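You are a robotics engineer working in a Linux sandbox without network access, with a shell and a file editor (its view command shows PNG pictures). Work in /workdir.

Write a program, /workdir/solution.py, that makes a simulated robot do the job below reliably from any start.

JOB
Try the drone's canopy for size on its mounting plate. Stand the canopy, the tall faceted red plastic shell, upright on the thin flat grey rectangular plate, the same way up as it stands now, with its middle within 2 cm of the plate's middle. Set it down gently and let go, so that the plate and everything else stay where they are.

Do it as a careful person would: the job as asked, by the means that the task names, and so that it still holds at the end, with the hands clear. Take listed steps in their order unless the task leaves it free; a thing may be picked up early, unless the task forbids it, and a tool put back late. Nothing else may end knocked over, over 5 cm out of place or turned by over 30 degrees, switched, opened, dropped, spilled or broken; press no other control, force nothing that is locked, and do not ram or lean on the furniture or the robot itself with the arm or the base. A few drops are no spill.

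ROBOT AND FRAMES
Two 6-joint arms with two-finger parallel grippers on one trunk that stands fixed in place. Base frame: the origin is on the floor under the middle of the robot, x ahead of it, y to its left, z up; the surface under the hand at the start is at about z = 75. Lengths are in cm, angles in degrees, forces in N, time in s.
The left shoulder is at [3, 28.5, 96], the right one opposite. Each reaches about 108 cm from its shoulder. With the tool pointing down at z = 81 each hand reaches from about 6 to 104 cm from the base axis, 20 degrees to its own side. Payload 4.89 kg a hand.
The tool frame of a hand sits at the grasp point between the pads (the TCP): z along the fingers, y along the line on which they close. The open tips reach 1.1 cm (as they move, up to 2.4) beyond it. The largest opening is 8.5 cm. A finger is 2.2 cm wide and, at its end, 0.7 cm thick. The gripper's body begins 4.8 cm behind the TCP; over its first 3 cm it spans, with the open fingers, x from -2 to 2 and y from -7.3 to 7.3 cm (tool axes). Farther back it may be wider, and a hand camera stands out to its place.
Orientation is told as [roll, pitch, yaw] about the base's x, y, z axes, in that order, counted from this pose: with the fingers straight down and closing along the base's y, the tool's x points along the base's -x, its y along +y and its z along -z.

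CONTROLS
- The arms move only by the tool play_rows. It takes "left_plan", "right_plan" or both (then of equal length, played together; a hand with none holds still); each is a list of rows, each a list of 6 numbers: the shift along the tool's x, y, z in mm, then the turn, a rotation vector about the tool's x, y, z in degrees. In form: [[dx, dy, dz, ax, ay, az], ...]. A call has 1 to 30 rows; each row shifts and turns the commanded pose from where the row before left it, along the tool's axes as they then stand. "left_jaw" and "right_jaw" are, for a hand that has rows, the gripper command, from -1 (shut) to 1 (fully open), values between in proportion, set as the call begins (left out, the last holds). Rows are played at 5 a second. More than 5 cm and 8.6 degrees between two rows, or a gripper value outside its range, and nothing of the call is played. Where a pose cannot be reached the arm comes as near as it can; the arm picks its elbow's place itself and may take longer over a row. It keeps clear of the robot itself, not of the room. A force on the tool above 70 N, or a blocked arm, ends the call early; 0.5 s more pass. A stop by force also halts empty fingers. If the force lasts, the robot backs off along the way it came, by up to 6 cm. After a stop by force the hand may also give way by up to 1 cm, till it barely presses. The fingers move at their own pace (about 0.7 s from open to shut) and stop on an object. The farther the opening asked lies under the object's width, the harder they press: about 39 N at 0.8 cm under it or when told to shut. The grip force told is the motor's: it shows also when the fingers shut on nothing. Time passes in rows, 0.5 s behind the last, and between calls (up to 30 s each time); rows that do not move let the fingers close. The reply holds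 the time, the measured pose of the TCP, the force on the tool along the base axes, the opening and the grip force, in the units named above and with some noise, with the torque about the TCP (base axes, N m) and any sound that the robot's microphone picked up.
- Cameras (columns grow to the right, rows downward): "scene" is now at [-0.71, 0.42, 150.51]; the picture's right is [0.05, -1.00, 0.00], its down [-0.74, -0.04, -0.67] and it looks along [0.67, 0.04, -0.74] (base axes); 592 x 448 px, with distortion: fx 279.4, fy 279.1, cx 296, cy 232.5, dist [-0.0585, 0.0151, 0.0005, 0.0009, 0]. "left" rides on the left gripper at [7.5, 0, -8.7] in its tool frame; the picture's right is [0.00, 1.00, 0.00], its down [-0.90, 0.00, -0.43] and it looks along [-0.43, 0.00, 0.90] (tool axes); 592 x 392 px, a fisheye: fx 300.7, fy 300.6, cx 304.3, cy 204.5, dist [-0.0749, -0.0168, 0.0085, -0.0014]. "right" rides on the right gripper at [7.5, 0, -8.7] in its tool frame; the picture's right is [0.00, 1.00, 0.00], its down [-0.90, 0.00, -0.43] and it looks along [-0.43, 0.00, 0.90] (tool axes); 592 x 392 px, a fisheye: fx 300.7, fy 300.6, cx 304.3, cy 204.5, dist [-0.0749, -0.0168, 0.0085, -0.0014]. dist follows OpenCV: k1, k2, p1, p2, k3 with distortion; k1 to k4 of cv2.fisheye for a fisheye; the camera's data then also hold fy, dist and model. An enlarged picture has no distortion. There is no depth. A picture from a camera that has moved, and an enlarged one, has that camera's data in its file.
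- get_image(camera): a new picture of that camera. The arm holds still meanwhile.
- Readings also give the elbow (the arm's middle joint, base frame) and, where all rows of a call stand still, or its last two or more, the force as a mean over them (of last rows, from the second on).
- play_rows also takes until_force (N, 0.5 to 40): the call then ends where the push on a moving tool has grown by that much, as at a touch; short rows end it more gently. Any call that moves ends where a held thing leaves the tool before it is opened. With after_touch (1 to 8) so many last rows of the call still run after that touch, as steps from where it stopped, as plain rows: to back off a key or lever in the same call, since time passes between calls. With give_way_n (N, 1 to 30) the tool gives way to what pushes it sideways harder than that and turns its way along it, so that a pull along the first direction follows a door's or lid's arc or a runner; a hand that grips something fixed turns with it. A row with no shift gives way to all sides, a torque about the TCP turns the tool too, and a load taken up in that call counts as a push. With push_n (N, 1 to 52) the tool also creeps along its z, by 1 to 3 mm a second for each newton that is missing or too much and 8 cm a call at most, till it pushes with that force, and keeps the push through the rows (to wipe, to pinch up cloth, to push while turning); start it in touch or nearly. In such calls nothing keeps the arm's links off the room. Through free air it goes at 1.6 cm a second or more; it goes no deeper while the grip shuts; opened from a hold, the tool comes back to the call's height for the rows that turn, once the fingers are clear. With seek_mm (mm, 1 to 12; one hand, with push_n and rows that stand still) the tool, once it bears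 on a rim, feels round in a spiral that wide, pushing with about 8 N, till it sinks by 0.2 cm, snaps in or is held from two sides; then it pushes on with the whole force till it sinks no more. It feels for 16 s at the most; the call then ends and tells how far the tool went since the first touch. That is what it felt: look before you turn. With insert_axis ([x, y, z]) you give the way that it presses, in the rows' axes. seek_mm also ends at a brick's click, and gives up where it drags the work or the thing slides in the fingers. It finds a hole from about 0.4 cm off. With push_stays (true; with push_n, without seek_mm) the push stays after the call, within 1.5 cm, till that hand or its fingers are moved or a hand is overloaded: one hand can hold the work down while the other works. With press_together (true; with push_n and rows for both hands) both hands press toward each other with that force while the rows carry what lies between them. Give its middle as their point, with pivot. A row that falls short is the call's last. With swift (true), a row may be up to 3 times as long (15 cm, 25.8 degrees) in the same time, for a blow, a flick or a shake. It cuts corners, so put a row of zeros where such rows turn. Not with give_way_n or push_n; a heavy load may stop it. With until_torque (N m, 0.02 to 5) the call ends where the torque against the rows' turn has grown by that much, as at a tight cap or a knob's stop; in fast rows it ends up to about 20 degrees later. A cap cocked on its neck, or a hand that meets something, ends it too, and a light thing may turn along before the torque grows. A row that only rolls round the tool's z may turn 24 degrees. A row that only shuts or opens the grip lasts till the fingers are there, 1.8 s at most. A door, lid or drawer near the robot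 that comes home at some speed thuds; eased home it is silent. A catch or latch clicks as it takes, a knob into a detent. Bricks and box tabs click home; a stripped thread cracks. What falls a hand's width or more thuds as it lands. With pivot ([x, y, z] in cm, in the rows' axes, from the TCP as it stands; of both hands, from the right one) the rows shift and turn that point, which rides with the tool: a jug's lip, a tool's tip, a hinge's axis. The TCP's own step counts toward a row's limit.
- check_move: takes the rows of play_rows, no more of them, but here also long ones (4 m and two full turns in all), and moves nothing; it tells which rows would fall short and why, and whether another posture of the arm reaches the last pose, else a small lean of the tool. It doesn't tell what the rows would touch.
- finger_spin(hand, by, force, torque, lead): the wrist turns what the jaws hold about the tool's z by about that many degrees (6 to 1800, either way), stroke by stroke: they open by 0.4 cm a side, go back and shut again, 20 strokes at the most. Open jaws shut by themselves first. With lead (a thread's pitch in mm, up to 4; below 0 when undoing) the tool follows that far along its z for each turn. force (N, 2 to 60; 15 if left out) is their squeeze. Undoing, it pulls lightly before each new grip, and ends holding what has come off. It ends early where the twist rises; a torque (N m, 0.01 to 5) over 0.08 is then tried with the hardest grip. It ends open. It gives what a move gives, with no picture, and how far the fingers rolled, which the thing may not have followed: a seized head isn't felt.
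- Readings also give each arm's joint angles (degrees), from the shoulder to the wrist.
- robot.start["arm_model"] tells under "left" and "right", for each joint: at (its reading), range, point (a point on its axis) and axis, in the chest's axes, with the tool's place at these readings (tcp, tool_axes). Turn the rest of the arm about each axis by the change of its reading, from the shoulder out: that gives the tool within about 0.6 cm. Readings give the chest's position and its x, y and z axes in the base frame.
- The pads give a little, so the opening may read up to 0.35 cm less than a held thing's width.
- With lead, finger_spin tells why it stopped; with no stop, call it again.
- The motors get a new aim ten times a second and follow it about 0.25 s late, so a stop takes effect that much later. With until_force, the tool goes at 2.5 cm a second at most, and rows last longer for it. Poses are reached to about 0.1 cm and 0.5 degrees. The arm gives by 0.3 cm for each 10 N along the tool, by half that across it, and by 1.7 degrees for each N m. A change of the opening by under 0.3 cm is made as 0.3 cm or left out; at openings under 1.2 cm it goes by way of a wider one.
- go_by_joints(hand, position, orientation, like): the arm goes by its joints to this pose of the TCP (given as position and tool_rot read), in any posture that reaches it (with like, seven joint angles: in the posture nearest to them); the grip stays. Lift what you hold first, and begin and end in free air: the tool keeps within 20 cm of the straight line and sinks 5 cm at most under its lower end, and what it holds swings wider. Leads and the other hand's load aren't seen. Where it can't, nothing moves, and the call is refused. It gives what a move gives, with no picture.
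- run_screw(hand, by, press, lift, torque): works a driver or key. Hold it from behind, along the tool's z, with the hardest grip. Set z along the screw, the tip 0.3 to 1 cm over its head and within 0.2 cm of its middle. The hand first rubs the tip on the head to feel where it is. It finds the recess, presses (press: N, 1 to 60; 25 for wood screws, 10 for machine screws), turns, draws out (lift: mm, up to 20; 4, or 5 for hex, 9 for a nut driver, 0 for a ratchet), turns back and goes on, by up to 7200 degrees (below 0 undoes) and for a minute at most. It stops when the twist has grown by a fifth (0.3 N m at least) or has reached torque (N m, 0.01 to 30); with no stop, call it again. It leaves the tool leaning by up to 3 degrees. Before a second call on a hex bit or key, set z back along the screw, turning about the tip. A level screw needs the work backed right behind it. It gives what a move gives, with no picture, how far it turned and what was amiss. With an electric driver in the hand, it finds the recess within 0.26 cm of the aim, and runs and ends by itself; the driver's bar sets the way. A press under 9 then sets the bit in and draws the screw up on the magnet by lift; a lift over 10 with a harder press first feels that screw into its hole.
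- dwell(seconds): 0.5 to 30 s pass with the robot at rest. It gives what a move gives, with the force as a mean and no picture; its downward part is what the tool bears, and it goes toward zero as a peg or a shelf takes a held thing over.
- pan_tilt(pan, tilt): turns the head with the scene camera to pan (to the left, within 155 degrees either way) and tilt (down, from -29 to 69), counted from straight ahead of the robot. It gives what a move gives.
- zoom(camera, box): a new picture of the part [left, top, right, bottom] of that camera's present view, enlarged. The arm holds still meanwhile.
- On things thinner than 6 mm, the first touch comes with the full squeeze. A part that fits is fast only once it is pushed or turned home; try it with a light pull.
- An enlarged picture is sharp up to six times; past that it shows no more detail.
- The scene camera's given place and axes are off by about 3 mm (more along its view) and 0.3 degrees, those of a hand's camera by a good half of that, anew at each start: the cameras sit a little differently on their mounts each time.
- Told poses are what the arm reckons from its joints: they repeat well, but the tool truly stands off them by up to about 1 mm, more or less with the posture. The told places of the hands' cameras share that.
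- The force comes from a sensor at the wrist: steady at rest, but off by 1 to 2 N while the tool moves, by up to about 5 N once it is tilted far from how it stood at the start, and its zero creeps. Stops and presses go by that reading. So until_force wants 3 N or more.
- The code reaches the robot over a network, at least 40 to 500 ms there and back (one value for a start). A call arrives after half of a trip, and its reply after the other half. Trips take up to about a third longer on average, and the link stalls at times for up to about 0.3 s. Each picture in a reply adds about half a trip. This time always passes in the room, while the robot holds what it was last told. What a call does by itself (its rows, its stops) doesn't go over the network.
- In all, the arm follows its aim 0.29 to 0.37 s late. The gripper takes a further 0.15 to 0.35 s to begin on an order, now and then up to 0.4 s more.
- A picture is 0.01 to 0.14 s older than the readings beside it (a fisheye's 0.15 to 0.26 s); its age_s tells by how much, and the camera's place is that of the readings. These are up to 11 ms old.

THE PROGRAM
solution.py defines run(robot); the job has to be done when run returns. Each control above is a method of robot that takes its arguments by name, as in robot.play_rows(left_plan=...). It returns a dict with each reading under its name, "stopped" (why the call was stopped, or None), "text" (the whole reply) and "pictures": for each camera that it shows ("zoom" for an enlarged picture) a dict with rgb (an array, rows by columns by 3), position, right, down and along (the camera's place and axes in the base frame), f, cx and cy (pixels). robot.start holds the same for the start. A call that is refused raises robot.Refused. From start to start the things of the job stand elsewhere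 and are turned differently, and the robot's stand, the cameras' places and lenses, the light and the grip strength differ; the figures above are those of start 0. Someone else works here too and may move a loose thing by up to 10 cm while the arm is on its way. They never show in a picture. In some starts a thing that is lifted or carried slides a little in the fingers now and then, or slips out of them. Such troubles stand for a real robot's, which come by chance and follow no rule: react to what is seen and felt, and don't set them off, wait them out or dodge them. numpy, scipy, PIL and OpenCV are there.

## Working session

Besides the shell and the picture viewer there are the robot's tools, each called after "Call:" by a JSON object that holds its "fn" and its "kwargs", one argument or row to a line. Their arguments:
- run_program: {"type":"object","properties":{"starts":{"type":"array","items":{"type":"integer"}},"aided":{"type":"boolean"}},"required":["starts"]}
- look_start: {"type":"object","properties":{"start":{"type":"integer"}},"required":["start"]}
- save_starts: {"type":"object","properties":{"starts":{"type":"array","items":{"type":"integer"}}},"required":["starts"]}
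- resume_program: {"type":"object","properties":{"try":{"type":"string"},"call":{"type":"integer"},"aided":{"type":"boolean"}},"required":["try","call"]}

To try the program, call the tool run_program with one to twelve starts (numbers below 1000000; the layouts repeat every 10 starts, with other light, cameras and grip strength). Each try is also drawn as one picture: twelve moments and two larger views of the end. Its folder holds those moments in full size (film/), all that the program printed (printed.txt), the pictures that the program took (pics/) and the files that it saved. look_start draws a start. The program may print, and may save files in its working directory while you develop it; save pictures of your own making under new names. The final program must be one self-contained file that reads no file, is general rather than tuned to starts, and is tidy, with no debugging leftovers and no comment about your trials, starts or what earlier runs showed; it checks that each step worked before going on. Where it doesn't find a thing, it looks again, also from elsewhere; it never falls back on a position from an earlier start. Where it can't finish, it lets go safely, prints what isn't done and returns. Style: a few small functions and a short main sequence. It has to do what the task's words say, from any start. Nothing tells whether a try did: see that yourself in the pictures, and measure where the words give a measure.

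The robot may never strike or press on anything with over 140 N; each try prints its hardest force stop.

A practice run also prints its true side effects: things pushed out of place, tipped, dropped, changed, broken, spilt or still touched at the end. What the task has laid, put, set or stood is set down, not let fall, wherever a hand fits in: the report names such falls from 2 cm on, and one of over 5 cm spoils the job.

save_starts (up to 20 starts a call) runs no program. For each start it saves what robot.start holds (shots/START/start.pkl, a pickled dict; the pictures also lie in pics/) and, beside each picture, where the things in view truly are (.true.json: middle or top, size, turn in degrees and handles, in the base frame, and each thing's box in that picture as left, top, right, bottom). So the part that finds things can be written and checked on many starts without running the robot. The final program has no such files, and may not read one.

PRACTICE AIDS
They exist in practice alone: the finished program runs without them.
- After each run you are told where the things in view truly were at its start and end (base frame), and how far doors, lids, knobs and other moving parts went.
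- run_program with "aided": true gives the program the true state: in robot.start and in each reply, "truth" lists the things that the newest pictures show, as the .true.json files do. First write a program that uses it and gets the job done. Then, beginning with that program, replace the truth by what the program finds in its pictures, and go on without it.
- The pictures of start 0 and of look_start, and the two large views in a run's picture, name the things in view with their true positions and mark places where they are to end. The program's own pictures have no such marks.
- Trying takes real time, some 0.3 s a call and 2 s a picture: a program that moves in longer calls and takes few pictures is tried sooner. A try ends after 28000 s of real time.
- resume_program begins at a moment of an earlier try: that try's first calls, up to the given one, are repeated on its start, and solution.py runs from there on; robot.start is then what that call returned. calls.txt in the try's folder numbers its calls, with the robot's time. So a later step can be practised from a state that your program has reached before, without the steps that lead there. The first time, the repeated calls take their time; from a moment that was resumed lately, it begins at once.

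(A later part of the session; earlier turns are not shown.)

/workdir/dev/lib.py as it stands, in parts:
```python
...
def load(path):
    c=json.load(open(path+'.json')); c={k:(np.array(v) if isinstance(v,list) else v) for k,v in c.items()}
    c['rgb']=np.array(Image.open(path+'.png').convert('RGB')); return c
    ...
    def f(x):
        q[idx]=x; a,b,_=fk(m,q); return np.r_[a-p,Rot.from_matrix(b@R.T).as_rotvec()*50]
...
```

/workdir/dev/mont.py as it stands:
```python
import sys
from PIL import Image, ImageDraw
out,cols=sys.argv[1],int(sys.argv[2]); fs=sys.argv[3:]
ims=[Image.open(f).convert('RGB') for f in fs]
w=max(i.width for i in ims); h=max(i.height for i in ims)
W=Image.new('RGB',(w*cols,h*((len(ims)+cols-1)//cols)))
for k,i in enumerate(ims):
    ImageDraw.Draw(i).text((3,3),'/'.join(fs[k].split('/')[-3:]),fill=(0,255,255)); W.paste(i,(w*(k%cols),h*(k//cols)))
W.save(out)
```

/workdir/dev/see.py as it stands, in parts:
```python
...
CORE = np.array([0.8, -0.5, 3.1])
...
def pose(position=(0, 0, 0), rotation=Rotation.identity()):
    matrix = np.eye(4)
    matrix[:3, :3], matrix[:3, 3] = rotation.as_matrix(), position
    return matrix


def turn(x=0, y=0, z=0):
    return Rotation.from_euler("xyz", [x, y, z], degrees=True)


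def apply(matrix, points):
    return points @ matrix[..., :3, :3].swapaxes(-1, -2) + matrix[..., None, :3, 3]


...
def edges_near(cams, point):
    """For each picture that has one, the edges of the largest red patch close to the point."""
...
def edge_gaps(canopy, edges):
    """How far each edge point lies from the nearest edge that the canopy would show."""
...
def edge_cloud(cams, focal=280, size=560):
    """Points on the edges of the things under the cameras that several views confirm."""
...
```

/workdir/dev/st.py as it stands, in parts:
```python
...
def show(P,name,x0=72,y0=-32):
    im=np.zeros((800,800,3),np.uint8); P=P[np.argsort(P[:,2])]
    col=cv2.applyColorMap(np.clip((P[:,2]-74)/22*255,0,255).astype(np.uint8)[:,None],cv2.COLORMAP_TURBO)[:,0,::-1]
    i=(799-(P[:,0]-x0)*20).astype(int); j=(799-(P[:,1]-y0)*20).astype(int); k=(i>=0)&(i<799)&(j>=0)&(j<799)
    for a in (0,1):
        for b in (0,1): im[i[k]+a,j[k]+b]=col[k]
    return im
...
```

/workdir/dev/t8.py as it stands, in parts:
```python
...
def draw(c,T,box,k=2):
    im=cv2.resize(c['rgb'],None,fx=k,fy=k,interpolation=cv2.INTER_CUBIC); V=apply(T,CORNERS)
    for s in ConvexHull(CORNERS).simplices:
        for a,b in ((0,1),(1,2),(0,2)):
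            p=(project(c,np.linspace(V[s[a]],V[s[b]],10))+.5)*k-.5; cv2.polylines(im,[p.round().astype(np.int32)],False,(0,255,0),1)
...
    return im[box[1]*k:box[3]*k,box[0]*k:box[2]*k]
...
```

```bash
cd /workdir; cat dev/head.py; echo ------; cat dev/aided1.py; echo ------; cat dev/lib.py; echo -----; cat dev/t7.py; echo ----; cat dev/t7b.py; echo ---; cat dev/t8.py; echo ---; cat dev/st.py; ls runs
```

```text
import numpy as np, cv2
from scipy.spatial.transform import Rotation as Rot
R0=np.diag([-1.,1,-1])
def tool_R(rpy): return Rot.from_euler('xyz',rpy,degrees=True).as_matrix()@R0
def aim(az,tilt,roll=0):
    return (Rot.from_euler('z',az,degrees=True)*Rot.from_euler('y',-tilt,degrees=True)).as_matrix()@R0@Rot.from_euler('z',roll,degrees=True).as_matrix()
def axes(c): return np.array([c['right'],c['down'],c['along']],float)
def project(c,P):
    P=np.asarray(P,float); q=(P.reshape(-1,3)-c['position'])@axes(c).T
    if c.get('model')=='fisheye':
        r=np.hypot(q[:,0],q[:,1]); th=np.arctan2(r,q[:,2]); k=c['dist']
        td=th*(1+k[0]*th**2+k[1]*th**4+k[2]*th**6+k[3]*th**8)
        xy=q[:,:2]*(td/np.maximum(r,1e-9))[:,None]
    else:
        xy=q[:,:2]/q[:,2:]
    return (xy*[c['f'],c.get('fy',c['f'])]+[c['cx'],c['cy']]).reshape(P.shape[:-1]+(2,))
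class Arm:
    def __init__(s,robot):
        s.robot=robot; s.r=robot.start; s.sync()
    def sync(s):
        s.p=np.array(s.r['right_position']); s.R=tool_R(s.r['right_tool_rot'])
    def go(s,p,R=None,step=2.5,turn=6,**kw):
        p=np.array(p,float); R=s.R if R is None else R
        rv=Rot.from_matrix(s.R.T@R).as_rotvec(degrees=True)
        n=int(max(1,np.ceil(np.linalg.norm(p-s.p)/step),np.ceil(np.linalg.norm(rv)/turn)))
        rows=[]; Rk=s.R; dR=Rot.from_rotvec(rv/n,degrees=True).as_matrix()
        for k in range(n):
            rows.append([*(Rk.T@(p-s.p)*10/n),*(rv/n)]); Rk=Rk@dR
        rows=np.array(rows).tolist()
        for k in range(0,n,30):
            s.r=s.robot.play_rows(right_plan=rows[k:k+30],**kw)
            if s.r['stopped']: print('STOP',s.r['stopped']); break
        s.p,s.R=p,R
        e=np.array(s.r['right_position'])-p; a=Rot.from_matrix(tool_R(s.r['right_tool_rot'])@R.T).magnitude()
        print('go',p.round(1),'err',e.round(2),round(np.degrees(a),1),'F',s.r['right_force'],'gap',s.r['right_finger_gap'],s.r['right_gripper_force'],'t',s.r['t'],list(s.r['pictures']))
        if s.r['stopped']: s.sync()
        return s.r
def zoom_at(robot,cam,P,half):
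    c=robot.get_image(camera=cam)['pictures'][cam]
    u,v=project(c,P); h,w=c['rgb'].shape[:2]; hv=half*h/w
    u=np.clip(u,half,w-half); v=np.clip(v,hv,h-hv)
    return robot.zoom(camera=cam,box=[int(u-half),int(v-hv),int(u+half),int(v+hv)])['pictures']['zoom']
------
import numpy as np, cv2
from scipy.spatial.transform import Rotation as Rot
R0=np.diag([-1.,1,-1])
def tool_R(rpy): return Rot.from_euler('xyz',rpy,degrees=True).as_matrix()@R0
def aim(az,tilt,roll=0):
    return (Rot.from_euler('z',az,degrees=True)*Rot.from_euler('y',-tilt,degrees=True)).as_matrix()@R0@Rot.from_euler('z',roll,degrees=True).as_matrix()
def axes(c): return np.array([c['right'],c['down'],c['along']],float)
def project(c,P):
    P=np.asarray(P,float); q=(P.reshape(-1,3)-c['position'])@axes(c).T
    if c.get('model')=='fisheye':
        r=np.hypot(q[:,0],q[:,1]); th=np.arctan2(r,q[:,2]); k=c['dist']
        td=th*(1+k[0]*th**2+k[1]*th**4+k[2]*th**6+k[3]*th**8)
        xy=q[:,:2]*(td/np.maximum(r,1e-9))[:,None]
    else:
        xy=q[:,:2]/q[:,2:]
    return (xy*[c['f'],c.get('fy',c['f'])]+[c['cx'],c['cy']]).reshape(P.shape[:-1]+(2,))
class Arm:
    def __init__(s,robot):
        s.robot=robot; s.r=robot.start; s.sync()
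    def sync(s):
        s.p=np.array(s.r['right_position']); s.R=tool_R(s.r['right_tool_rot'])
    def go(s,p,R=None,step=2.5,turn=6,**kw):
        p=np.array(p,float); R=s.R if R is None else R
        rv=Rot.from_matrix(s.R.T@R).as_rotvec(degrees=True)
        n=int(max(1,np.ceil(np.linalg.norm(p-s.p)/step),np.ceil(np.linalg.norm(rv)/turn)))
        rows=[]; Rk=s.R; dR=Rot.from_rotvec(rv/n,degrees=True).as_matrix()
        for k in range(n):
            rows.append([*(Rk.T@(p-s.p)*10/n),*(rv/n)]); Rk=Rk@dR
        rows=np.array(rows).tolist()
        for k in range(0,n,30):
            s.r=s.robot.play_rows(right_plan=rows[k:k+30],**kw)
            if s.r['stopped']: print('STOP',s.r['stopped']); break
        s.p,s.R=p,R
        e=np.array(s.r['right_position'])-p; a=Rot.from_matrix(tool_R(s.r['right_tool_rot'])@R.T).magnitude()
        print('go',p.round(1),'err',e.round(2),round(np.degrees(a),1),'F',s.r['right_force'],'gap',s.r['right_finger_gap'],s.r['right_gripper_force'],'t',s.r['t'],list(s.r['pictures']))
        if s.r['stopped']: s.sync()
        return s.r
def zoom_at(robot,cam,P,half):
    c=robot.get_image(camera=cam)['pictures'][cam]
    u,v=project(c,P); h,w=c['rgb'].shape[:2]; hv=half*h/w
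    u=np.clip(u,half,w-half); v=np.clip(v,hv,h-hv)
    return robot.zoom(camera=cam,box=[int(u-half),int(v-hv),int(u+half),int(v+hv)])['pictures']['zoom']
def tr(r,name):
    for t in r.get('truth',[]):
        if name in t['name']: return t
def say(tag,robot,cam='right'):
    r=robot.get_image(camera=cam); c,p=tr(r,'canopy'),tr(r,'grey mounting')
    print(tag,c and (c['centre'],c['yaw'],c['tilt']),p and (p['centre'],p['yaw'])); return c,p
def run(robot):
    import builtins
    log=[]; pr=builtins.print
    builtins.print=lambda *a:log.append(' '.join(map(str,a)))
    try: job(robot)
    finally:
        builtins.print=pr
        open('log.txt','w').write('\n'.join(log))
def job(robot):
    a=Arm(robot); c,p=tr(robot.start,'canopy'),tr(robot.start,'grey mounting')
    C=np.array(c['centre']); zoom_at(robot,'scene',C,50)
    a.go([*a.p[:2],103])
    a.go([65,-32,103],aim(45,10,180))
    u=np.array([.707,.707,0]); v=np.array([-.707,.707,0])
    for s,t in [(-26,-4),(-19,-9),(-11,-9),(-6,-2),(-10,4),(-17,0),(-22,6)]:
        a.go([*(C+s*u+t*v)[:2],99],aim(45,35,180)); c2,p2=say('survey',robot); c=c2 or c; p=p2 or p
    for k in range(3):
        C=np.array(c['centre']); yaw=c['yaw']+90; Z=Rot.from_euler('z',yaw,degrees=True)
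        g=C+Z.apply([1.53,1.07,0.1]); R=aim(46+yaw,52,180)
        pre=g-R[:,2]*9
        a.go([*pre[:2],99],R,right_jaw=0.75); a.go(pre,R,until_force=10)
        c2,p2=say('pre',robot); c=c2 or c; p=p2 or p
        if np.linalg.norm(c['centre']-C)<.5: break
    zoom_at(robot,'scene',C,80)
    a.go(g,step=1,until_force=5); say('at',robot)
    a.r=robot.play_rows(right_plan=[[0]*6]*6,right_jaw=-1); print(a.r['right_finger_gap'],a.r['right_force']); say('shut',robot)
    a.go(g+[0,0,3.8],step=1,until_force=8); c2,p2=say('up',robot); p=p2 or p
    zoom_at(robot,'scene',C,50)
    T=np.array(p['centre'])+[-.9,.5,0]; d=T-C; d[2]=0
    a.go(g+d+[0,0,3.8],step=1,until_force=8); say('over',robot)
    zoom_at(robot,'scene',T,50)
    a.go(g+d+[0,0,.3],step=.2,until_force=3); say('down',robot)
    a.r=robot.play_rows(right_plan=[[0]*6]*5,right_jaw=0.65); say('open',robot)
    a.go(a.p-R[:,2]*9,step=1,until_force=8); say('back',robot)
    a.go([*a.p[:2],99]); say('end',robot)
------
import numpy as np, cv2, json, pickle
from scipy.spatial.transform import Rotation as Rot
from PIL import Image
R0=np.diag([-1.,1,-1])
def tool_R(rpy): return Rot.from_euler('xyz',rpy,degrees=True).as_matrix()@R0
def load(path):
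    c=json.load(open(path+'.json')); c={k:(np.array(v) if isinstance(v,list) else v) for k,v in c.items()}
    c['rgb']=np.array(Image.open(path+'.png').convert('RGB')); return c
def axes(c): return np.array([c['right'],c['down'],c['along']],float)
def K(c): return np.array([[c['f'],0,c['cx']],[0,c.get('fy',c['f']),c['cy']],[0,0,1.]])
def project(c,P):
    P=np.asarray(P,float); q=(P.reshape(-1,3)-c['position'])@axes(c).T
    if c.get('model')=='fisheye':
        r=np.hypot(q[:,0],q[:,1]); th=np.arctan2(r,q[:,2]); k=c['dist']
        td=th*(1+k[0]*th**2+k[1]*th**4+k[2]*th**6+k[3]*th**8)
        xy=q[:,:2]*(td/np.maximum(r,1e-9))[:,None]
    else:
        xy=q[:,:2]/q[:,2:]
        if 'dist' in c:
            k1,k2,p1,p2,k3=c['dist']; x,y=xy.T; r2=x*x+y*y; g=1+k1*r2+k2*r2**2+k3*r2**3
            xy=np.c_[x*g+2*p1*x*y+p2*(r2+2*x*x),y*g+p1*(r2+2*y*y)+2*p2*x*y]
    return (xy*[c['f'],c.get('fy',c['f'])]+[c['cx'],c['cy']]).reshape(P.shape[:-1]+(2,))
def rays(c,px):
    px=np.asarray(px,float).reshape(-1,1,2)
    if c.get('model')=='fisheye': xy=cv2.fisheye.undistortPoints(px,K(c),np.array(c['dist']))
    else: xy=cv2.undistortPoints(px,K(c),np.array(c.get('dist',np.zeros(5))))
    d=np.c_[xy.reshape(-1,2),np.ones(len(px))]@axes(c); return d/np.linalg.norm(d,axis=1)[:,None]
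def on_z(c,px,z):
    d=rays(c,px); return c['position']+d*((z-c['position'][2])/d[:,2])[:,None]
def tri(obs):
    A=np.zeros((3,3)); b=np.zeros(3); L=[]
    for c,px in obs:
        d=rays(c,[px])[0]; M=np.eye(3)-np.outer(d,d); A+=M; b+=M@c['position']; L.append((M,c['position']))
    p=np.linalg.solve(A,b); return p,[round(float(np.linalg.norm(M@(p-o))),2) for M,o in L]
def fk(m,q,chest=np.array([0,0,96.])):
    R=np.eye(3); t=np.zeros(3); pts=[]
    for i in range(7):
        p=np.array(m['point'][i]); pts.append(R@p+t+chest)
        a=np.array(m['axis'][i])
        if not a.any(): continue
        Ri=Rot.from_rotvec(a/np.linalg.norm(a)*np.radians(q[i]-m['at'][i])).as_matrix()
        t=R@(p-Ri@p)+t; R=R@Ri
    return R@np.array(m['tcp'])+t+chest, R@np.array(m['tool_axes']).T, np.array(pts)
def ik(m,p,R,q0=None):
    from scipy.optimize import least_squares
    idx=[0,1,3,4,5,6]; q=np.array(m['at'] if q0 is None else q0,float); rg=np.array(m['range'])[idx]
    def f(x):
        q[idx]=x; a,b,_=fk(m,q); return np.r_[a-p,Rot.from_matrix(b@R.T).as_rotvec()*50]
    s=least_squares(f,np.clip(q[idx],rg[:,0]+.1,rg[:,1]-.1),bounds=(rg[:,0],rg[:,1])); q[idx]=s.x
    return q.round(1),np.linalg.norm(s.fun)
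def aim(az,tilt,roll=0):
    return (Rot.from_euler('z',az,degrees=True)*Rot.from_euler('y',-tilt,degrees=True)).as_matrix()@R0@Rot.from_euler('z',roll,degrees=True).as_matrix()
-----
import sys,glob,time
import lib
from see import *
np.set_printoptions(suppress=True,precision=2,linewidth=170)
OFF={0:(0,0),3:(0,0),6:(0,0),9:(0,0),1:(5,5),4:(5,5),7:(5,5),2:(0,5),5:(0,5),8:(0,5)}
def desc(T,C): return f"{T[:3,3]-C} {Rotation.from_matrix(T[:3,:3]).as_euler('xyz',degrees=True).round(1)}"
for s in range(1,9):
    d=f'../runs/007_start{s}/pics/'; o=np.r_[OFF[s],0]; C=o+[96.2,-8.45,75]; P=o+[87.9,-10.2,75.75]
    R=[lib.load(f[:-4]) for f in sorted(glob.glob(d+'*right.png'))[1:]]; Z=[lib.load(f[:-4]) for f in sorted(glob.glob(d+'*zoom.png'))]
    t=time.time(); T,sh=find_canopy(Z[:1]); print(s,'head',desc(T,C),round(sh,2),round(time.time()-t,1))
    t=time.time(); T,sh=find_canopy([R[3]]+R[:3]+R[4:7]); print('  survey',desc(T,C),round(sh,2),round(time.time()-t,1))
    for n,k,dz in (('pre',7,0),('at',8,0),('shut',9,0),('up',10,3.8)):
        G=pose([0,0,dz])@T; U,sh=fit_canopy(G,outlines_near([R[k]],apply(G,CORE)[0])); print('  ',n,desc(U,C+[0,0,dz]),round(sh,2))
    t=time.time(); sc,m,y=find_plate(R[:7],C); print('  plate',round(sc,2),m-P,y,round(time.time()-t,1))
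    for z in Z[:3]:
        sc,m,y=match_plate([z],P,300,[75.75],range(0,180,3)); print('   head plate',round(sc,2),m-P,y,end='')
    print()
----
import sys,glob,time
import lib
from see import *
np.set_printoptions(suppress=True,precision=2,linewidth=170)
OFF={0:(0,0),3:(0,0),6:(0,0),9:(0,0),1:(5,5),4:(5,5),7:(5,5),2:(0,5),5:(0,5),8:(0,5)}
def desc(T,C): return f"{T[:3,3]-C} {Rotation.from_matrix(T[:3,:3]).as_euler('xyz',degrees=True).round(1)}"
for s in (1,2,3,5,6,7,8):
    d=f'../runs/007_start{s}/pics/'; o=np.r_[OFF[s],0]; C=o+[96.2,-8.45,75]; P=o+[87.9,-10.2,75.75]
    R=[lib.load(f[:-4]) for f in sorted(glob.glob(d+'*right.png'))[1:]]; Z=[lib.load(f[:-4]) for f in sorted(glob.glob(d+'*zoom.png'))]
    t=time.time(); T,sh=find_canopy(Z[:1]); 
    t=time.time(); T,sh=find_canopy([R[3]]+R[:3]+R[4:7]); print(s,'survey',desc(T,C),round(sh,2),round(time.time()-t,1))
    for n,k,dz in (('pre',7,0),('at',8,0),('shut',9,0),('up',10,3.8)):
        G=pose([0,0,dz])@T; U,sh=fit_canopy(G,edges_near([R[k]],apply(G,CORE)[0])); print('  ',n,desc(U,C+[0,0,dz]),round(sh,2))
---
import sys,glob,time
import lib
from see import *
from PIL import Image
def draw(c,T,box,k=2):
    im=cv2.resize(c['rgb'],None,fx=k,fy=k,interpolation=cv2.INTER_CUBIC); V=apply(T,CORNERS)
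    for s in ConvexHull(CORNERS).simplices:
        for a,b in ((0,1),(1,2),(0,2)):
            p=(project(c,np.linspace(V[s[a]],V[s[b]],10))+.5)*k-.5; cv2.polylines(im,[p.round().astype(np.int32)],False,(0,255,0),1)
    for cam,pts in edges_near([c],apply(T,CORE)[0]):
        for u in project(c,np.c_[pts[:,0],np.ones(len(pts))]@camera_axes(c)+c['position']): cv2.circle(im,tuple(((u+.5)*k-.5).round().astype(int).tolist()),2,(0,255,255),-1)
    return im[box[1]*k:box[3]*k,box[0]*k:box[2]*k]
if __name__=='__main__':
    d='../runs/007_start1/pics/'; R=[lib.load(f[:-4]) for f in sorted(glob.glob(d+'*right.png'))[1:]]
    T=pose([101.2+.1,-3.45,75],turn(z=44.5))
    a=draw(R[8],T,(200,130,400,392),3); b=draw(R[10],pose([0,0,3.8])@T,(200,130,400,392),3)
    f=edge_field(R[:7],[92.9,-5.2,75.7],160); im=np.dstack([128+127*f,np.full((160,160),128)]).astype(np.uint8)
    im=cv2.resize(im,(560,560)); c=np.zeros((786,560,3),np.uint8); c[:560]=im
    Image.fromarray(np.hstack([a,b,c])).save('../pics/t.png')
---
from lib import *
import time
from scipy import ndimage as ndi
np.set_printoptions(suppress=True,precision=2,linewidth=150)
F=280.; N=520
def usable(c):
    h,w=c['rgb'].shape[:2]; v,u=np.mgrid[:h,:w]; du=abs(u-c['cx']); dv=v-c['cy']
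    return (np.hypot(du,dv)<0.93*c['f'])&~((dv>0.12*c['f'])&(du>0.26*c['f']))&(dv<0.55*c['f'])
def level(c):
    """picture as a camera looking straight down would see it; rows = x, cols = y"""
    g=(np.mgrid[:N,:N].transpose(1,2,0)-N/2)/F
    uv=project(c,c['position']+np.dstack([g,-np.ones((N,N))])).astype(np.float32)
    im=cv2.remap(c['rgb'],uv,None,cv2.INTER_CUBIC); ok=cv2.remap(usable(c).astype(np.uint8),uv,None,cv2.INTER_NEAREST)
    return im,ok
def feat(im):
    g=np.log(cv2.GaussianBlur(im.astype(np.float32),(0,0),.7)+25)
    return g-cv2.GaussianBlur(g,(0,0),2.5)
def sweep(cams,views,ref,zs):
    o=cams[ref]['position']; f0,ok0=views[ref]; W=(5,5); one=np.ones((1,3),np.float32)
    dot=lambda a,b:cv2.blur(cv2.transform(a*b,one),W)
    e0=dot(f0,f0); S=[]
    for z in zs:
        sc=[]
        for k,(c,(f,ok)) in enumerate(zip(cams,views)):
            if k==ref: continue
            p=c['position']; s=(o[2]-z)/(p[2]-z); t=N/2*(1-s)+F*(o-p)[:2]/(p[2]-z)
            M=np.array([[s,0,t[1]],[0,s,t[0]]]); fl=cv2.WARP_INVERSE_MAP
            w=cv2.warpAffine(f,M,(N,N),flags=fl|cv2.INTER_LINEAR); m=cv2.warpAffine(ok,M,(N,N),flags=fl)
            sc.append(m*dot(f0,w)/np.sqrt((e0+3e-4)*(dot(w,w)+3e-4)))
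        S.append(np.sort(sc,0)[-3:].mean(0))
    S=np.array(S); k=S.argmax(0); best=S.max(0)
    rival=np.where(abs(np.arange(len(zs))[:,None,None]-k)>5,S,0).max(0)
    good=(best>.7)&(rival<best-.1)&(ok0>0)
    return np.where(good,zs[k],np.nan)
def cloud(cams,refs):
    views=[(feat(im),ok) for im,ok in map(level,cams)]; zs=np.arange(74,98,.25); out=[]
    for r in refs:
        Z=sweep(cams,views,r,zs); i,j=np.nonzero(np.isfinite(Z)); z=Z[i,j]; o=cams[r]['position']
        out.append(np.c_[o[:2]+(np.c_[i,j]-N/2)/F*(o[2]-z)[:,None],z])
    return out
def show(P,name,x0=72,y0=-32):
    im=np.zeros((800,800,3),np.uint8); P=P[np.argsort(P[:,2])]
    col=cv2.applyColorMap(np.clip((P[:,2]-74)/22*255,0,255).astype(np.uint8)[:,None],cv2.COLORMAP_TURBO)[:,0,::-1]
    i=(799-(P[:,0]-x0)*20).astype(int); j=(799-(P[:,1]-y0)*20).astype(int); k=(i>=0)&(i<799)&(j>=0)&(j<799)
    for a in (0,1):
        for b in (0,1): im[i[k]+a,j[k]+b]=col[k]
    return im
if __name__=='__main__':
    cams=[load(f'../runs/006_start0/pics/{n:03d}_right') for n in (7,10,12,14,17,19)]
    t=time.time(); out=cloud(cams,range(6)); print(time.time()-t,[len(o) for o in out])
    from scipy.spatial import cKDTree
    P=np.vstack(out); votes=sum(cKDTree(o).query(P,distance_upper_bound=.3)[0]<1 for o in out)
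    np.save('cloud0.npy',P[votes>=3])
    Image.fromarray(np.hstack([show(P,''),show(P[votes>=3],'')])).save('../pics/t.png')
002_start1
003_start0
004_start0
005_start0
006_start0
007_start1
007_start2
007_start3
007_start4
007_start5
007_start6
007_start7
007_start8
008_start3
```

View /workdir/start0/pics/000_scene.png

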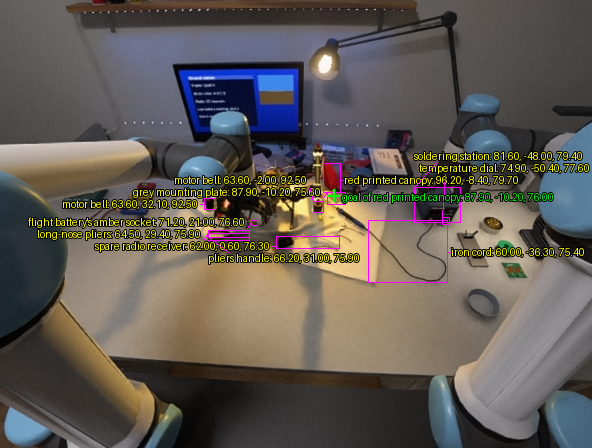

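```bash
cd /workdir; ls runs/007_start1/pics; python3 dev/mont.py pics/m.png 3 $(ls runs/007_start1/pics/*right.png | sed -n '2p;5p;7p;9p;12p;13p'); cat runs/007_start1/log.txt | head -60
```

```text
000_left.json
000_left.png
000_right.json
000_right.png
000_scene.json
000_scene.png
001_scene.json
001_scene.png
002_zoom.json
002_zoom.png
007_right.json
007_right.png
009_right.json
009_right.png
012_right.json
012_right.png
014_right.json
014_right.png
016_right.json
016_right.png
019_right.json
019_right.png
021_right.json
021_right.png
025_right.json
025_right.png
026_scene.json
026_scene.png
027_zoom.json
027_zoom.png
029_right.json
029_right.png
032_right.json
032_right.png
034_right.json
034_right.png
035_scene.json
035_scene.png
036_zoom.json
036_zoom.png
038_right.json
038_right.png
039_scene.json
039_scene.png
040_zoom.json
040_zoom.png
043_right.json
043_right.png
045_right.json
045_right.png
048_right.json
048_right.png
050_right.json
050_right.png
go [ 56.9 -24.5 103. ] err [-0.01  0.02 -0.01] 0.0 F [0.0, -0.1, -0.1] gap 8.51 0.0 t 1.6 []
go [ 65. -32. 103.] err [ 0.   -0.01  0.02] 0.2 F [-0.2, 0.5, -0.6] gap 8.51 0.0 t 7.0 []
go [ 85.6 -24.6  99. ] err [-0.08  0.05  0.03] 0.4 F [-0.2, 0.1, -1.3] gap 8.51 0.0 t 9.7 []
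survey ([101.2, -3.4, 79.7], -90.0, 0) ([92.9, -5.2, 75.6], -142.0)
go [ 94.1 -23.2  99. ] err [-0.05  0.05 -0.08] 0.4 F [-0.3, 0.5, -0.8] gap 8.51 0.0 t 11.6 []
survey ([101.2, -3.4, 79.7], -90.0, 0) ([92.9, -5.2, 75.6], -142.0)
go [ 99.8 -17.5  99. ] err [-0.09  0.06  0.02] 0.4 F [-0.4, 0.7, -0.9] gap 8.51 0.1 t 13.4 []
survey ([101.2, -3.4, 79.7], -90.0, 0) ([92.9, -5.2, 75.6], -142.0)
go [98.4 -9.1 99. ] err [-0.09  0.04 -0.05] 0.3 F [-0.2, 0.3, -0.9] gap 8.51 0.1 t 15.3 []
survey ([101.2, -3.4, 79.7], -90.0, 0) ([92.9, -5.2, 75.6], -142.0)
go [91.3 -7.6 99. ] err [-0.09 -0.01 -0.04] 0.2 F [0.1, 0.7, -0.9] gap 8.51 0.0 t 17.0 []
survey ([101.2, -3.4, 79.7], -90.0, 0) ([92.9, -5.2, 75.6], -142.0)
go [ 89.2 -15.4  99. ] err [-0.05  0.04 -0.03] 0.2 F [-0.1, 0.6, -1.5] gap 8.51 0.1 t 18.8 []
survey ([101.2, -3.4, 79.7], -90.0, 0) ([92.9, -5.2, 75.6], -142.0)
go [ 81.4 -14.7  99. ] err [-0.03  0.05 -0.06] 0.2 F [-0.2, 0.1, -1.4] gap 8.51 0.1 t 20.7 []
survey ([101.2, -3.4, 79.7], -90.0, 0) ([92.9, -5.2, 75.6], -142.0)
go [97.8 -7.4 99. ] err [-0.06  0.11 -0.04] 0.2 F [-0.3, 0.9, -1.2] gap 7.44 0.1 t 23.3 []
go [97.8 -7.4 85.3] err [-0.02  0.04 -0.06] 0.2 F [-0.6, 1.0, -1.1] gap 7.44 0.0 t 29.6 []
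pre ([101.2, -3.4, 79.7], -90.0, 0) ([92.9, -5.2, 75.6], -142.0)
go [102.7  -2.3  79.8] err [-0.05  0.09 -0.07] 0.2 F [-0.5, 0.8, -1.2] gap 7.44 0.1 t 34.7 []
at ([101.2, -3.4, 79.7], -90.0, 0) ([92.9, -5.2, 75.6], -142.0)
4.73 [-0.7, 1.0, -1.4]
shut ([101.2, -3.4, 79.7], -90.0, 0) ([92.9, -5.2, 75.6], -142.0)
go [102.7  -2.3  83.6] err [-0.06  0.05 -0.02] 0.1 F [-0.6, 0.9, -1.9] gap 4.73 33.6 t 40.2 []
up ([101.2, -3.4, 83.5], -90.0, 0) ([92.9, -5.2, 75.6], -142.0)
go [93.5 -3.6 83.6] err [-0.02  0.07  0.  ] 0.1 F [-0.1, 0.9, -2.0] gap 4.73 34.2 t 45.4 []
over ([92.0, -4.7, 83.5], -90.0, 0) ([92.9, -5.2, 75.6], -142.0)
STOP stopped in row 18 (right hand): the force on the tool changed by as much as was asked; the commanded pose now lies on the row's line, as far along as the tool got
go [93.5 -3.6 80.1] err [0.02 0.05 0.3 ] 0.1 F [-0.1, 0.9, 0.2] gap 4.73 33.8 t 50.9 []
down ([92.1, -4.7, 80.3], -90.0, 0) ([92.9, -5.2, 75.5], -142.0)
open ([92.0, -4.8, 80.4], -90.0, 1) ([92.9, -5.2, 75.6], -142.0)
go [88.6 -8.7 85.9] err [-0.08  0.05 -0.02] 0.0 F [-0.1, 1.1, -1.9] gap 7.08 0.0 t 58.3 []
back ([92.0, -4.8, 80.4], -90.0, 1) ([92.9, -5.2, 75.6], -142.0)
go [88.6 -8.7 99. ] err [-0.04  0.05 -0.07] 0.1 F [-0.3, 0.9, -1.8] gap 7.08 0.1 t 60.5 []
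end ([92.0, -4.8, 80.4], -90.0, 1) ([92.9, -5.2, 75.6], -142.0)
```

View /workdir/pics/m.png

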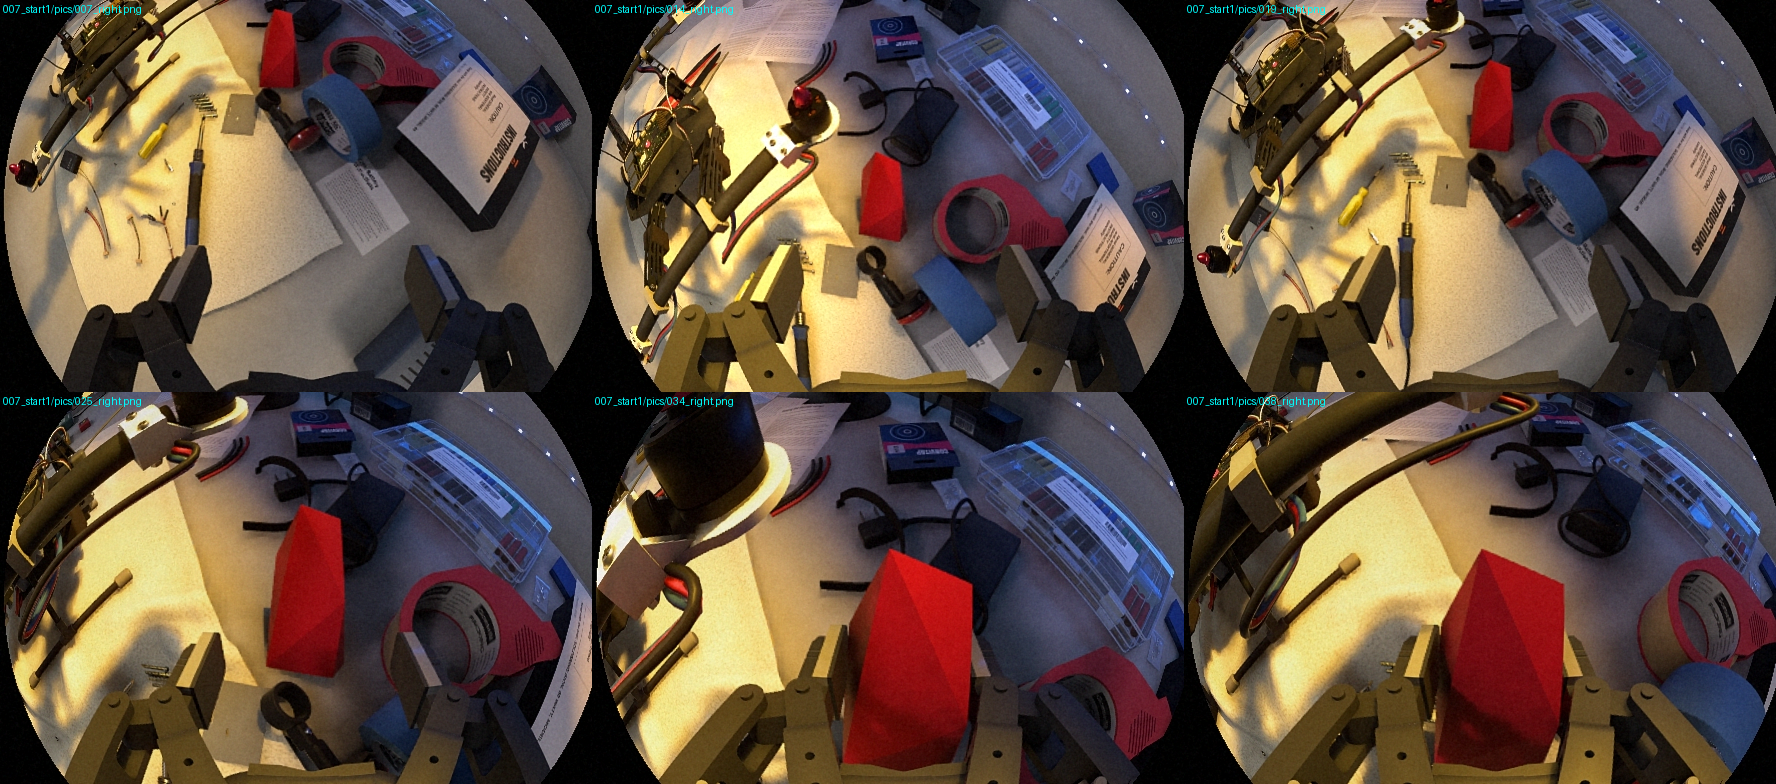

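```bash
cd /workdir/dev; cat > t9.py <<'EOF'
import sys,glob,time
import lib
from see import *
np.set_printoptions(suppress=True,precision=2,linewidth=170)
OFF={0:(0,0),3:(0,0),6:(0,0),9:(0,0),1:(5,5),4:(5,5),7:(5,5),2:(0,5),5:(0,5),8:(0,5)}
def desc(T,C): return f"{T[:3,3]-C} {Rotation.from_matrix(T[:3,:3]).as_euler('xyz',degrees=True).round(1)}"
def fit(guess, edges, scales, free=(0,1,2,3,4,5)):
    core = apply(guess, CORE)[0]
    def moved(values):
        change = np.zeros(6); change[list(free)] = values
        return pose(core + change[:3], Rotation.from_rotvec(change[3:] / 4)) @ pose(-core) @ guess
    values = np.zeros(len(free))
    for scale in scales:
        values = least_squares(lambda v: edge_gaps(moved(v), edges), values, loss="cauchy", f_scale=scale, max_nfev=25).x
    return moved(values), np.mean(edge_gaps(moved(values), edges) < 0.2)
for s in (1,2,3,4,5,6):
    d=f'../runs/007_start{s}/pics/'; o=np.r_[OFF[s],0]; C=o+[96.2,-8.45,75]; P=o+[87.9,-10.2,75.75]
    R=[lib.load(f[:-4]) for f in sorted(glob.glob(d+'*right.png'))[1:]]
    T=pose(C+[.1,0,0],turn(z=44.5))
    print(s)
    for n,k,dz in (('at',8,[0,0,0]),('shut',9,[0,0,0]),('up',10,[0,0,3.8]),('over',11,[-9.2,-1.3,3.8])):
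        G=pose(dz)@T; E=edges_near([R[k]],apply(G,CORE)[0])
        print('  %5s'%n,end='')
        for sc in ((0.4,0.08),(0.08,),(0.15,0.05)):
            U,sh=fit(G,E,sc); print(' |',desc(U,C+dz),round(sh,2),end='')
        print()
EOF
python3 t9.py
```

```text
1
     at | [ 0.25 -0.06  0.2 ] [-0.2 -0.5 44.8] 0.83 | [ 0.25 -0.06  0.2 ] [-0.2 -0.5 44.8] 0.83 | [ 0.24 -0.06  0.2 ] [-0.1 -0.4 44.9] 0.83
   shut | [ 0.24 -0.04  0.18] [ 0.  -0.3 44.5] 0.85 | [ 0.24 -0.04  0.18] [ 0.  -0.3 44.5] 0.85 | [ 0.22 -0.05  0.18] [ 0.1 -0.1 44.7] 0.86
     up | [2.7  1.01 0.75] [ -8.  -19.   40.3] 0.57 | [ 0.27 -0.09  0.23] [-0.5 -0.4 44.4] 0.65 | [ 0.22 -0.09  0.21] [-0.1 -0.  44.6] 0.65
   over | [2.07 0.91 0.77] [ -4.1 -17.1  40.2] 0.65 | [ 0.28 -0.06  0.26] [-0.2 -0.6 44.4] 0.68 | [1.55 0.57 0.06] [-3.7 -9.6 41.8] 0.69
2
     at | [-0.08  0.06  0.2 ] [-0.1 -0.2 44.8] 0.9 | [-0.08  0.06  0.2 ] [-0.1 -0.2 44.8] 0.9 | [-0.1   0.06  0.2 ] [-0.  -0.1 44.9] 0.9
   shut | [-0.01  0.05  0.27] [-0.4 -0.7 44.6] 0.86 | [-0.01  0.05  0.27] [-0.4 -0.7 44.6] 0.86 | [-0.03  0.04  0.27] [-0.2 -0.5 44.7] 0.86
     up | [2.21 1.07 0.59] [ -7.3 -16.7  38.9] 0.74 | [ 0.3  -0.02  0.33] [-3.  -2.1 42.8] 0.75 | [-0.08  0.06  0.32] [-0.1 -0.4 44.7] 0.72
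   over | [1.84 0.83 0.52] [ -5.6 -14.8  40.1] 0.71 | [1.04 0.48 0.15] [-3.6 -7.7 42.3] 0.73 | [0.93 0.4  0.12] [-3.4 -6.7 42.5] 0.73
3
     at | [1.72 0.82 0.48] [ -4.7 -13.   41.2] 0.79 | [ 0.1  -0.04  0.38] [-0.2 -0.6 44.8] 0.83 | [ 0.07 -0.04  0.38] [-0.1 -0.4 45. ] 0.83
   shut | [ 0.07 -0.07  0.39] [-0.  -0.1 44.6] 0.82 | [ 0.07 -0.07  0.39] [-0.  -0.1 44.6] 0.82 | [ 0.05 -0.08  0.38] [ 0.1  0.  44.7] 0.82
     up | [2.45 0.8  0.63] [ -8.1 -16.5  37.9] 0.7 | [ 0.11 -0.05  0.42] [-0.1 -0.5 44.7] 0.65 | [ 0.05 -0.06  0.41] [ 0.2 -0.  45. ] 0.65
   over | [ 0.87 -0.11  0.27] [-3.7 -4.6 44.9] 0.69 | [ 0.55 -0.25  0.29] [-2.6 -2.3 45.6] 0.7 | [1.5  0.51 0.15] [ -3.9 -10.2  44. ] 0.67
4
     at | [-0.08  0.03  0.08] [-0.   0.1 44.9] 0.89 | [-0.08  0.03  0.08] [-0.   0.1 44.9] 0.89 | [-0.09  0.03  0.07] [ 0.   0.1 45. ] 0.88
   shut | [-0.05  0.07  0.19] [-0.  -0.3 44.7] 0.85 | [-0.05  0.07  0.19] [-0.  -0.3 44.7] 0.85 | [-0.07  0.07  0.18] [ 0.1 -0.2 44.9] 0.85
     up | [1.54 1.16 0.17] [ -2.9 -13.1  42.6] 0.72 | [-0.02  0.1   0.27] [-0.1 -0.6 44.8] 0.73 | [-0.03  0.1   0.26] [ 0.1 -0.5 45. ] 0.73
   over | [1.84 0.82 0.38] [ -6.7 -13.5  39.6] 0.77 | [0.59 0.31 0.1 ] [-2.4 -4.4 43.7] 0.79 | [0.5  0.27 0.1 ] [-2.2 -3.7 43.9] 0.79
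5
     at | [-0.25 -0.01  0.12] [ 0.2 -0.2 45.1] 0.9 | [-0.25 -0.01  0.12] [ 0.2 -0.2 45.1] 0.9 | [-0.3  -0.05  0.13] [ 0.3  0.2 45.2] 0.9
   shut | [-0.18 -0.01  0.16] [-0.5 -0.6 44.6] 0.81 | [-0.18 -0.01  0.16] [-0.5 -0.6 44.6] 0.81 | [-0.3  -0.04  0.16] [ 0.   0.2 44.9] 0.81
     up | [2.13 1.21 0.38] [ -6.6 -17.7  38.5] 0.72 | [2.07 1.09 0.38] [ -7.  -17.   38.5] 0.71 | [-0.35 -0.01  0.12] [ 0.6  0.3 45.7] 0.75
   over | [2.03 1.46 0.14] [ -4.5 -18.1  46.4] 0.64 | [0.19 0.01 0.11] [-2.5 -2.8 43.9] 0.74 | [0.13 0.   0.1 ] [-2.3 -2.4 44. ] 0.75
6
     at | [-0.09  0.18  0.45] [-0.3 -0.6 44.6] 0.95 | [-0.09  0.18  0.45] [-0.3 -0.6 44.6] 0.95 | [-0.11  0.17  0.44] [-0.2 -0.4 44.8] 0.95
   shut | [-0.11  0.17  0.43] [-0.2 -0.2 44.5] 0.86 | [-0.11  0.17  0.43] [-0.2 -0.2 44.5] 0.86 | [-0.13  0.16  0.42] [-0.1 -0.1 44.6] 0.86
     up | [-0.11  0.18  0.43] [-0.3 -0.5 44.4] 0.73 | [-0.11  0.18  0.43] [-0.3 -0.5 44.4] 0.73 | [-0.14  0.18  0.42] [-0.1 -0.4 44.6] 0.73
   over | [0.94 0.59 0.31] [-3.4 -7.8 42.3] 0.72 | [0.71 0.39 0.33] [-3.2 -5.8 42.7] 0.73 | [0.66 0.34 0.32] [-3.2 -5.2 42.8] 0.73
```

```bash
cd /workdir/dev; cat > t10.py <<'EOF'
import sys,glob,time
import lib,st
from see import *
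from PIL import Image
OFF={0:(0,0),3:(0,0),6:(0,0),9:(0,0),1:(5,5),4:(5,5),7:(5,5),2:(0,5),5:(0,5),8:(0,5)}
ims=[]
for s in (1,3):
    d=f'../runs/007_start{s}/pics/'; o=np.r_[OFF[s],0]
    R=[lib.load(f[:-4]) for f in sorted(glob.glob(d+'*right.png'))[1:]]
    t=time.time(); P=edge_cloud(R[:7]); print(len(P),time.time()-t); np.save(f'cloud{s}.npy',P)
    ims.append(st.show(P-o,''))
Image.fromarray(np.hstack(ims)).save('../pics/t.png')
EOF
python3 t10.py
```

```text
48329 22.457041025161743
50566 22.159600973129272
```

View /workdir/pics/t.png

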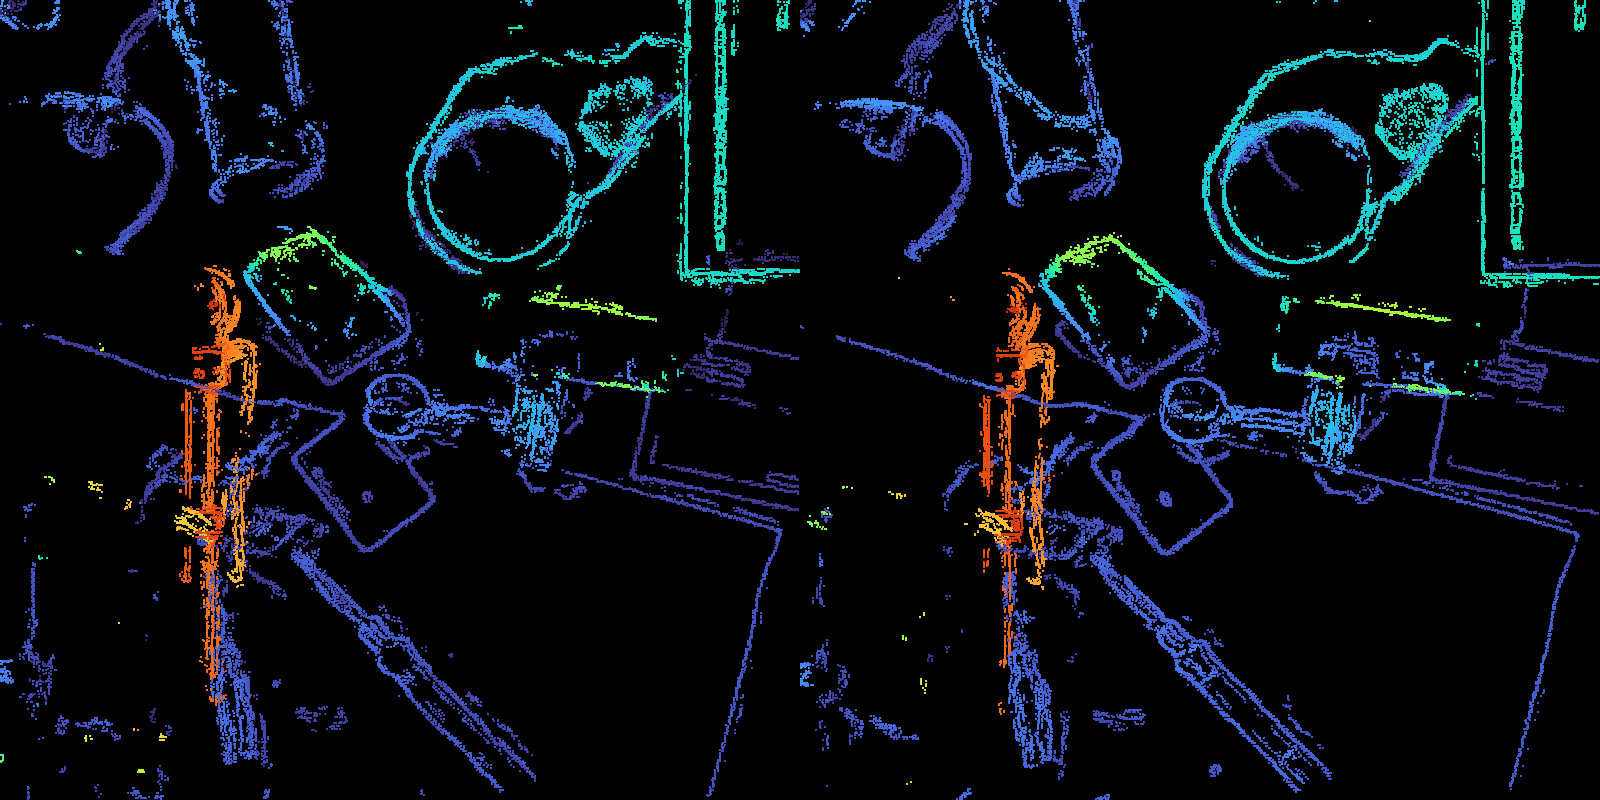

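```bash
cd /workdir/dev; cat > t11.py <<'EOF'
import sys,glob,time
import lib,see,t8
from see import *
from PIL import Image
np.set_printoptions(suppress=True,precision=2,linewidth=170)
OFF={0:(0,0),3:(0,0),6:(0,0),9:(0,0),1:(5,5),4:(5,5),7:(5,5),2:(0,5),5:(0,5),8:(0,5)}
ims=[]
for s in (1,2,3,5):
    d=f'../runs/007_start{s}/pics/'; o=np.r_[OFF[s],0]; C=o+[96.2,-8.45,75]
    R=[lib.load(f[:-4]) for f in sorted(glob.glob(d+'*right.png'))[1:]]
    T=pose(C+[.1,0,0.2],turn(z=44.5))
    ims.append(np.vstack([t8.draw(R[10],pose([0,0,3.8])@T,(220,140,400,392),2),t8.draw(R[11],pose([-9.2,-1.3,3.8])@T,(220,140,400,392),2)]))
Image.fromarray(np.hstack(ims)).save('../pics/t.png')
EOF
python3 t11.py
```

```text
(no output)
```

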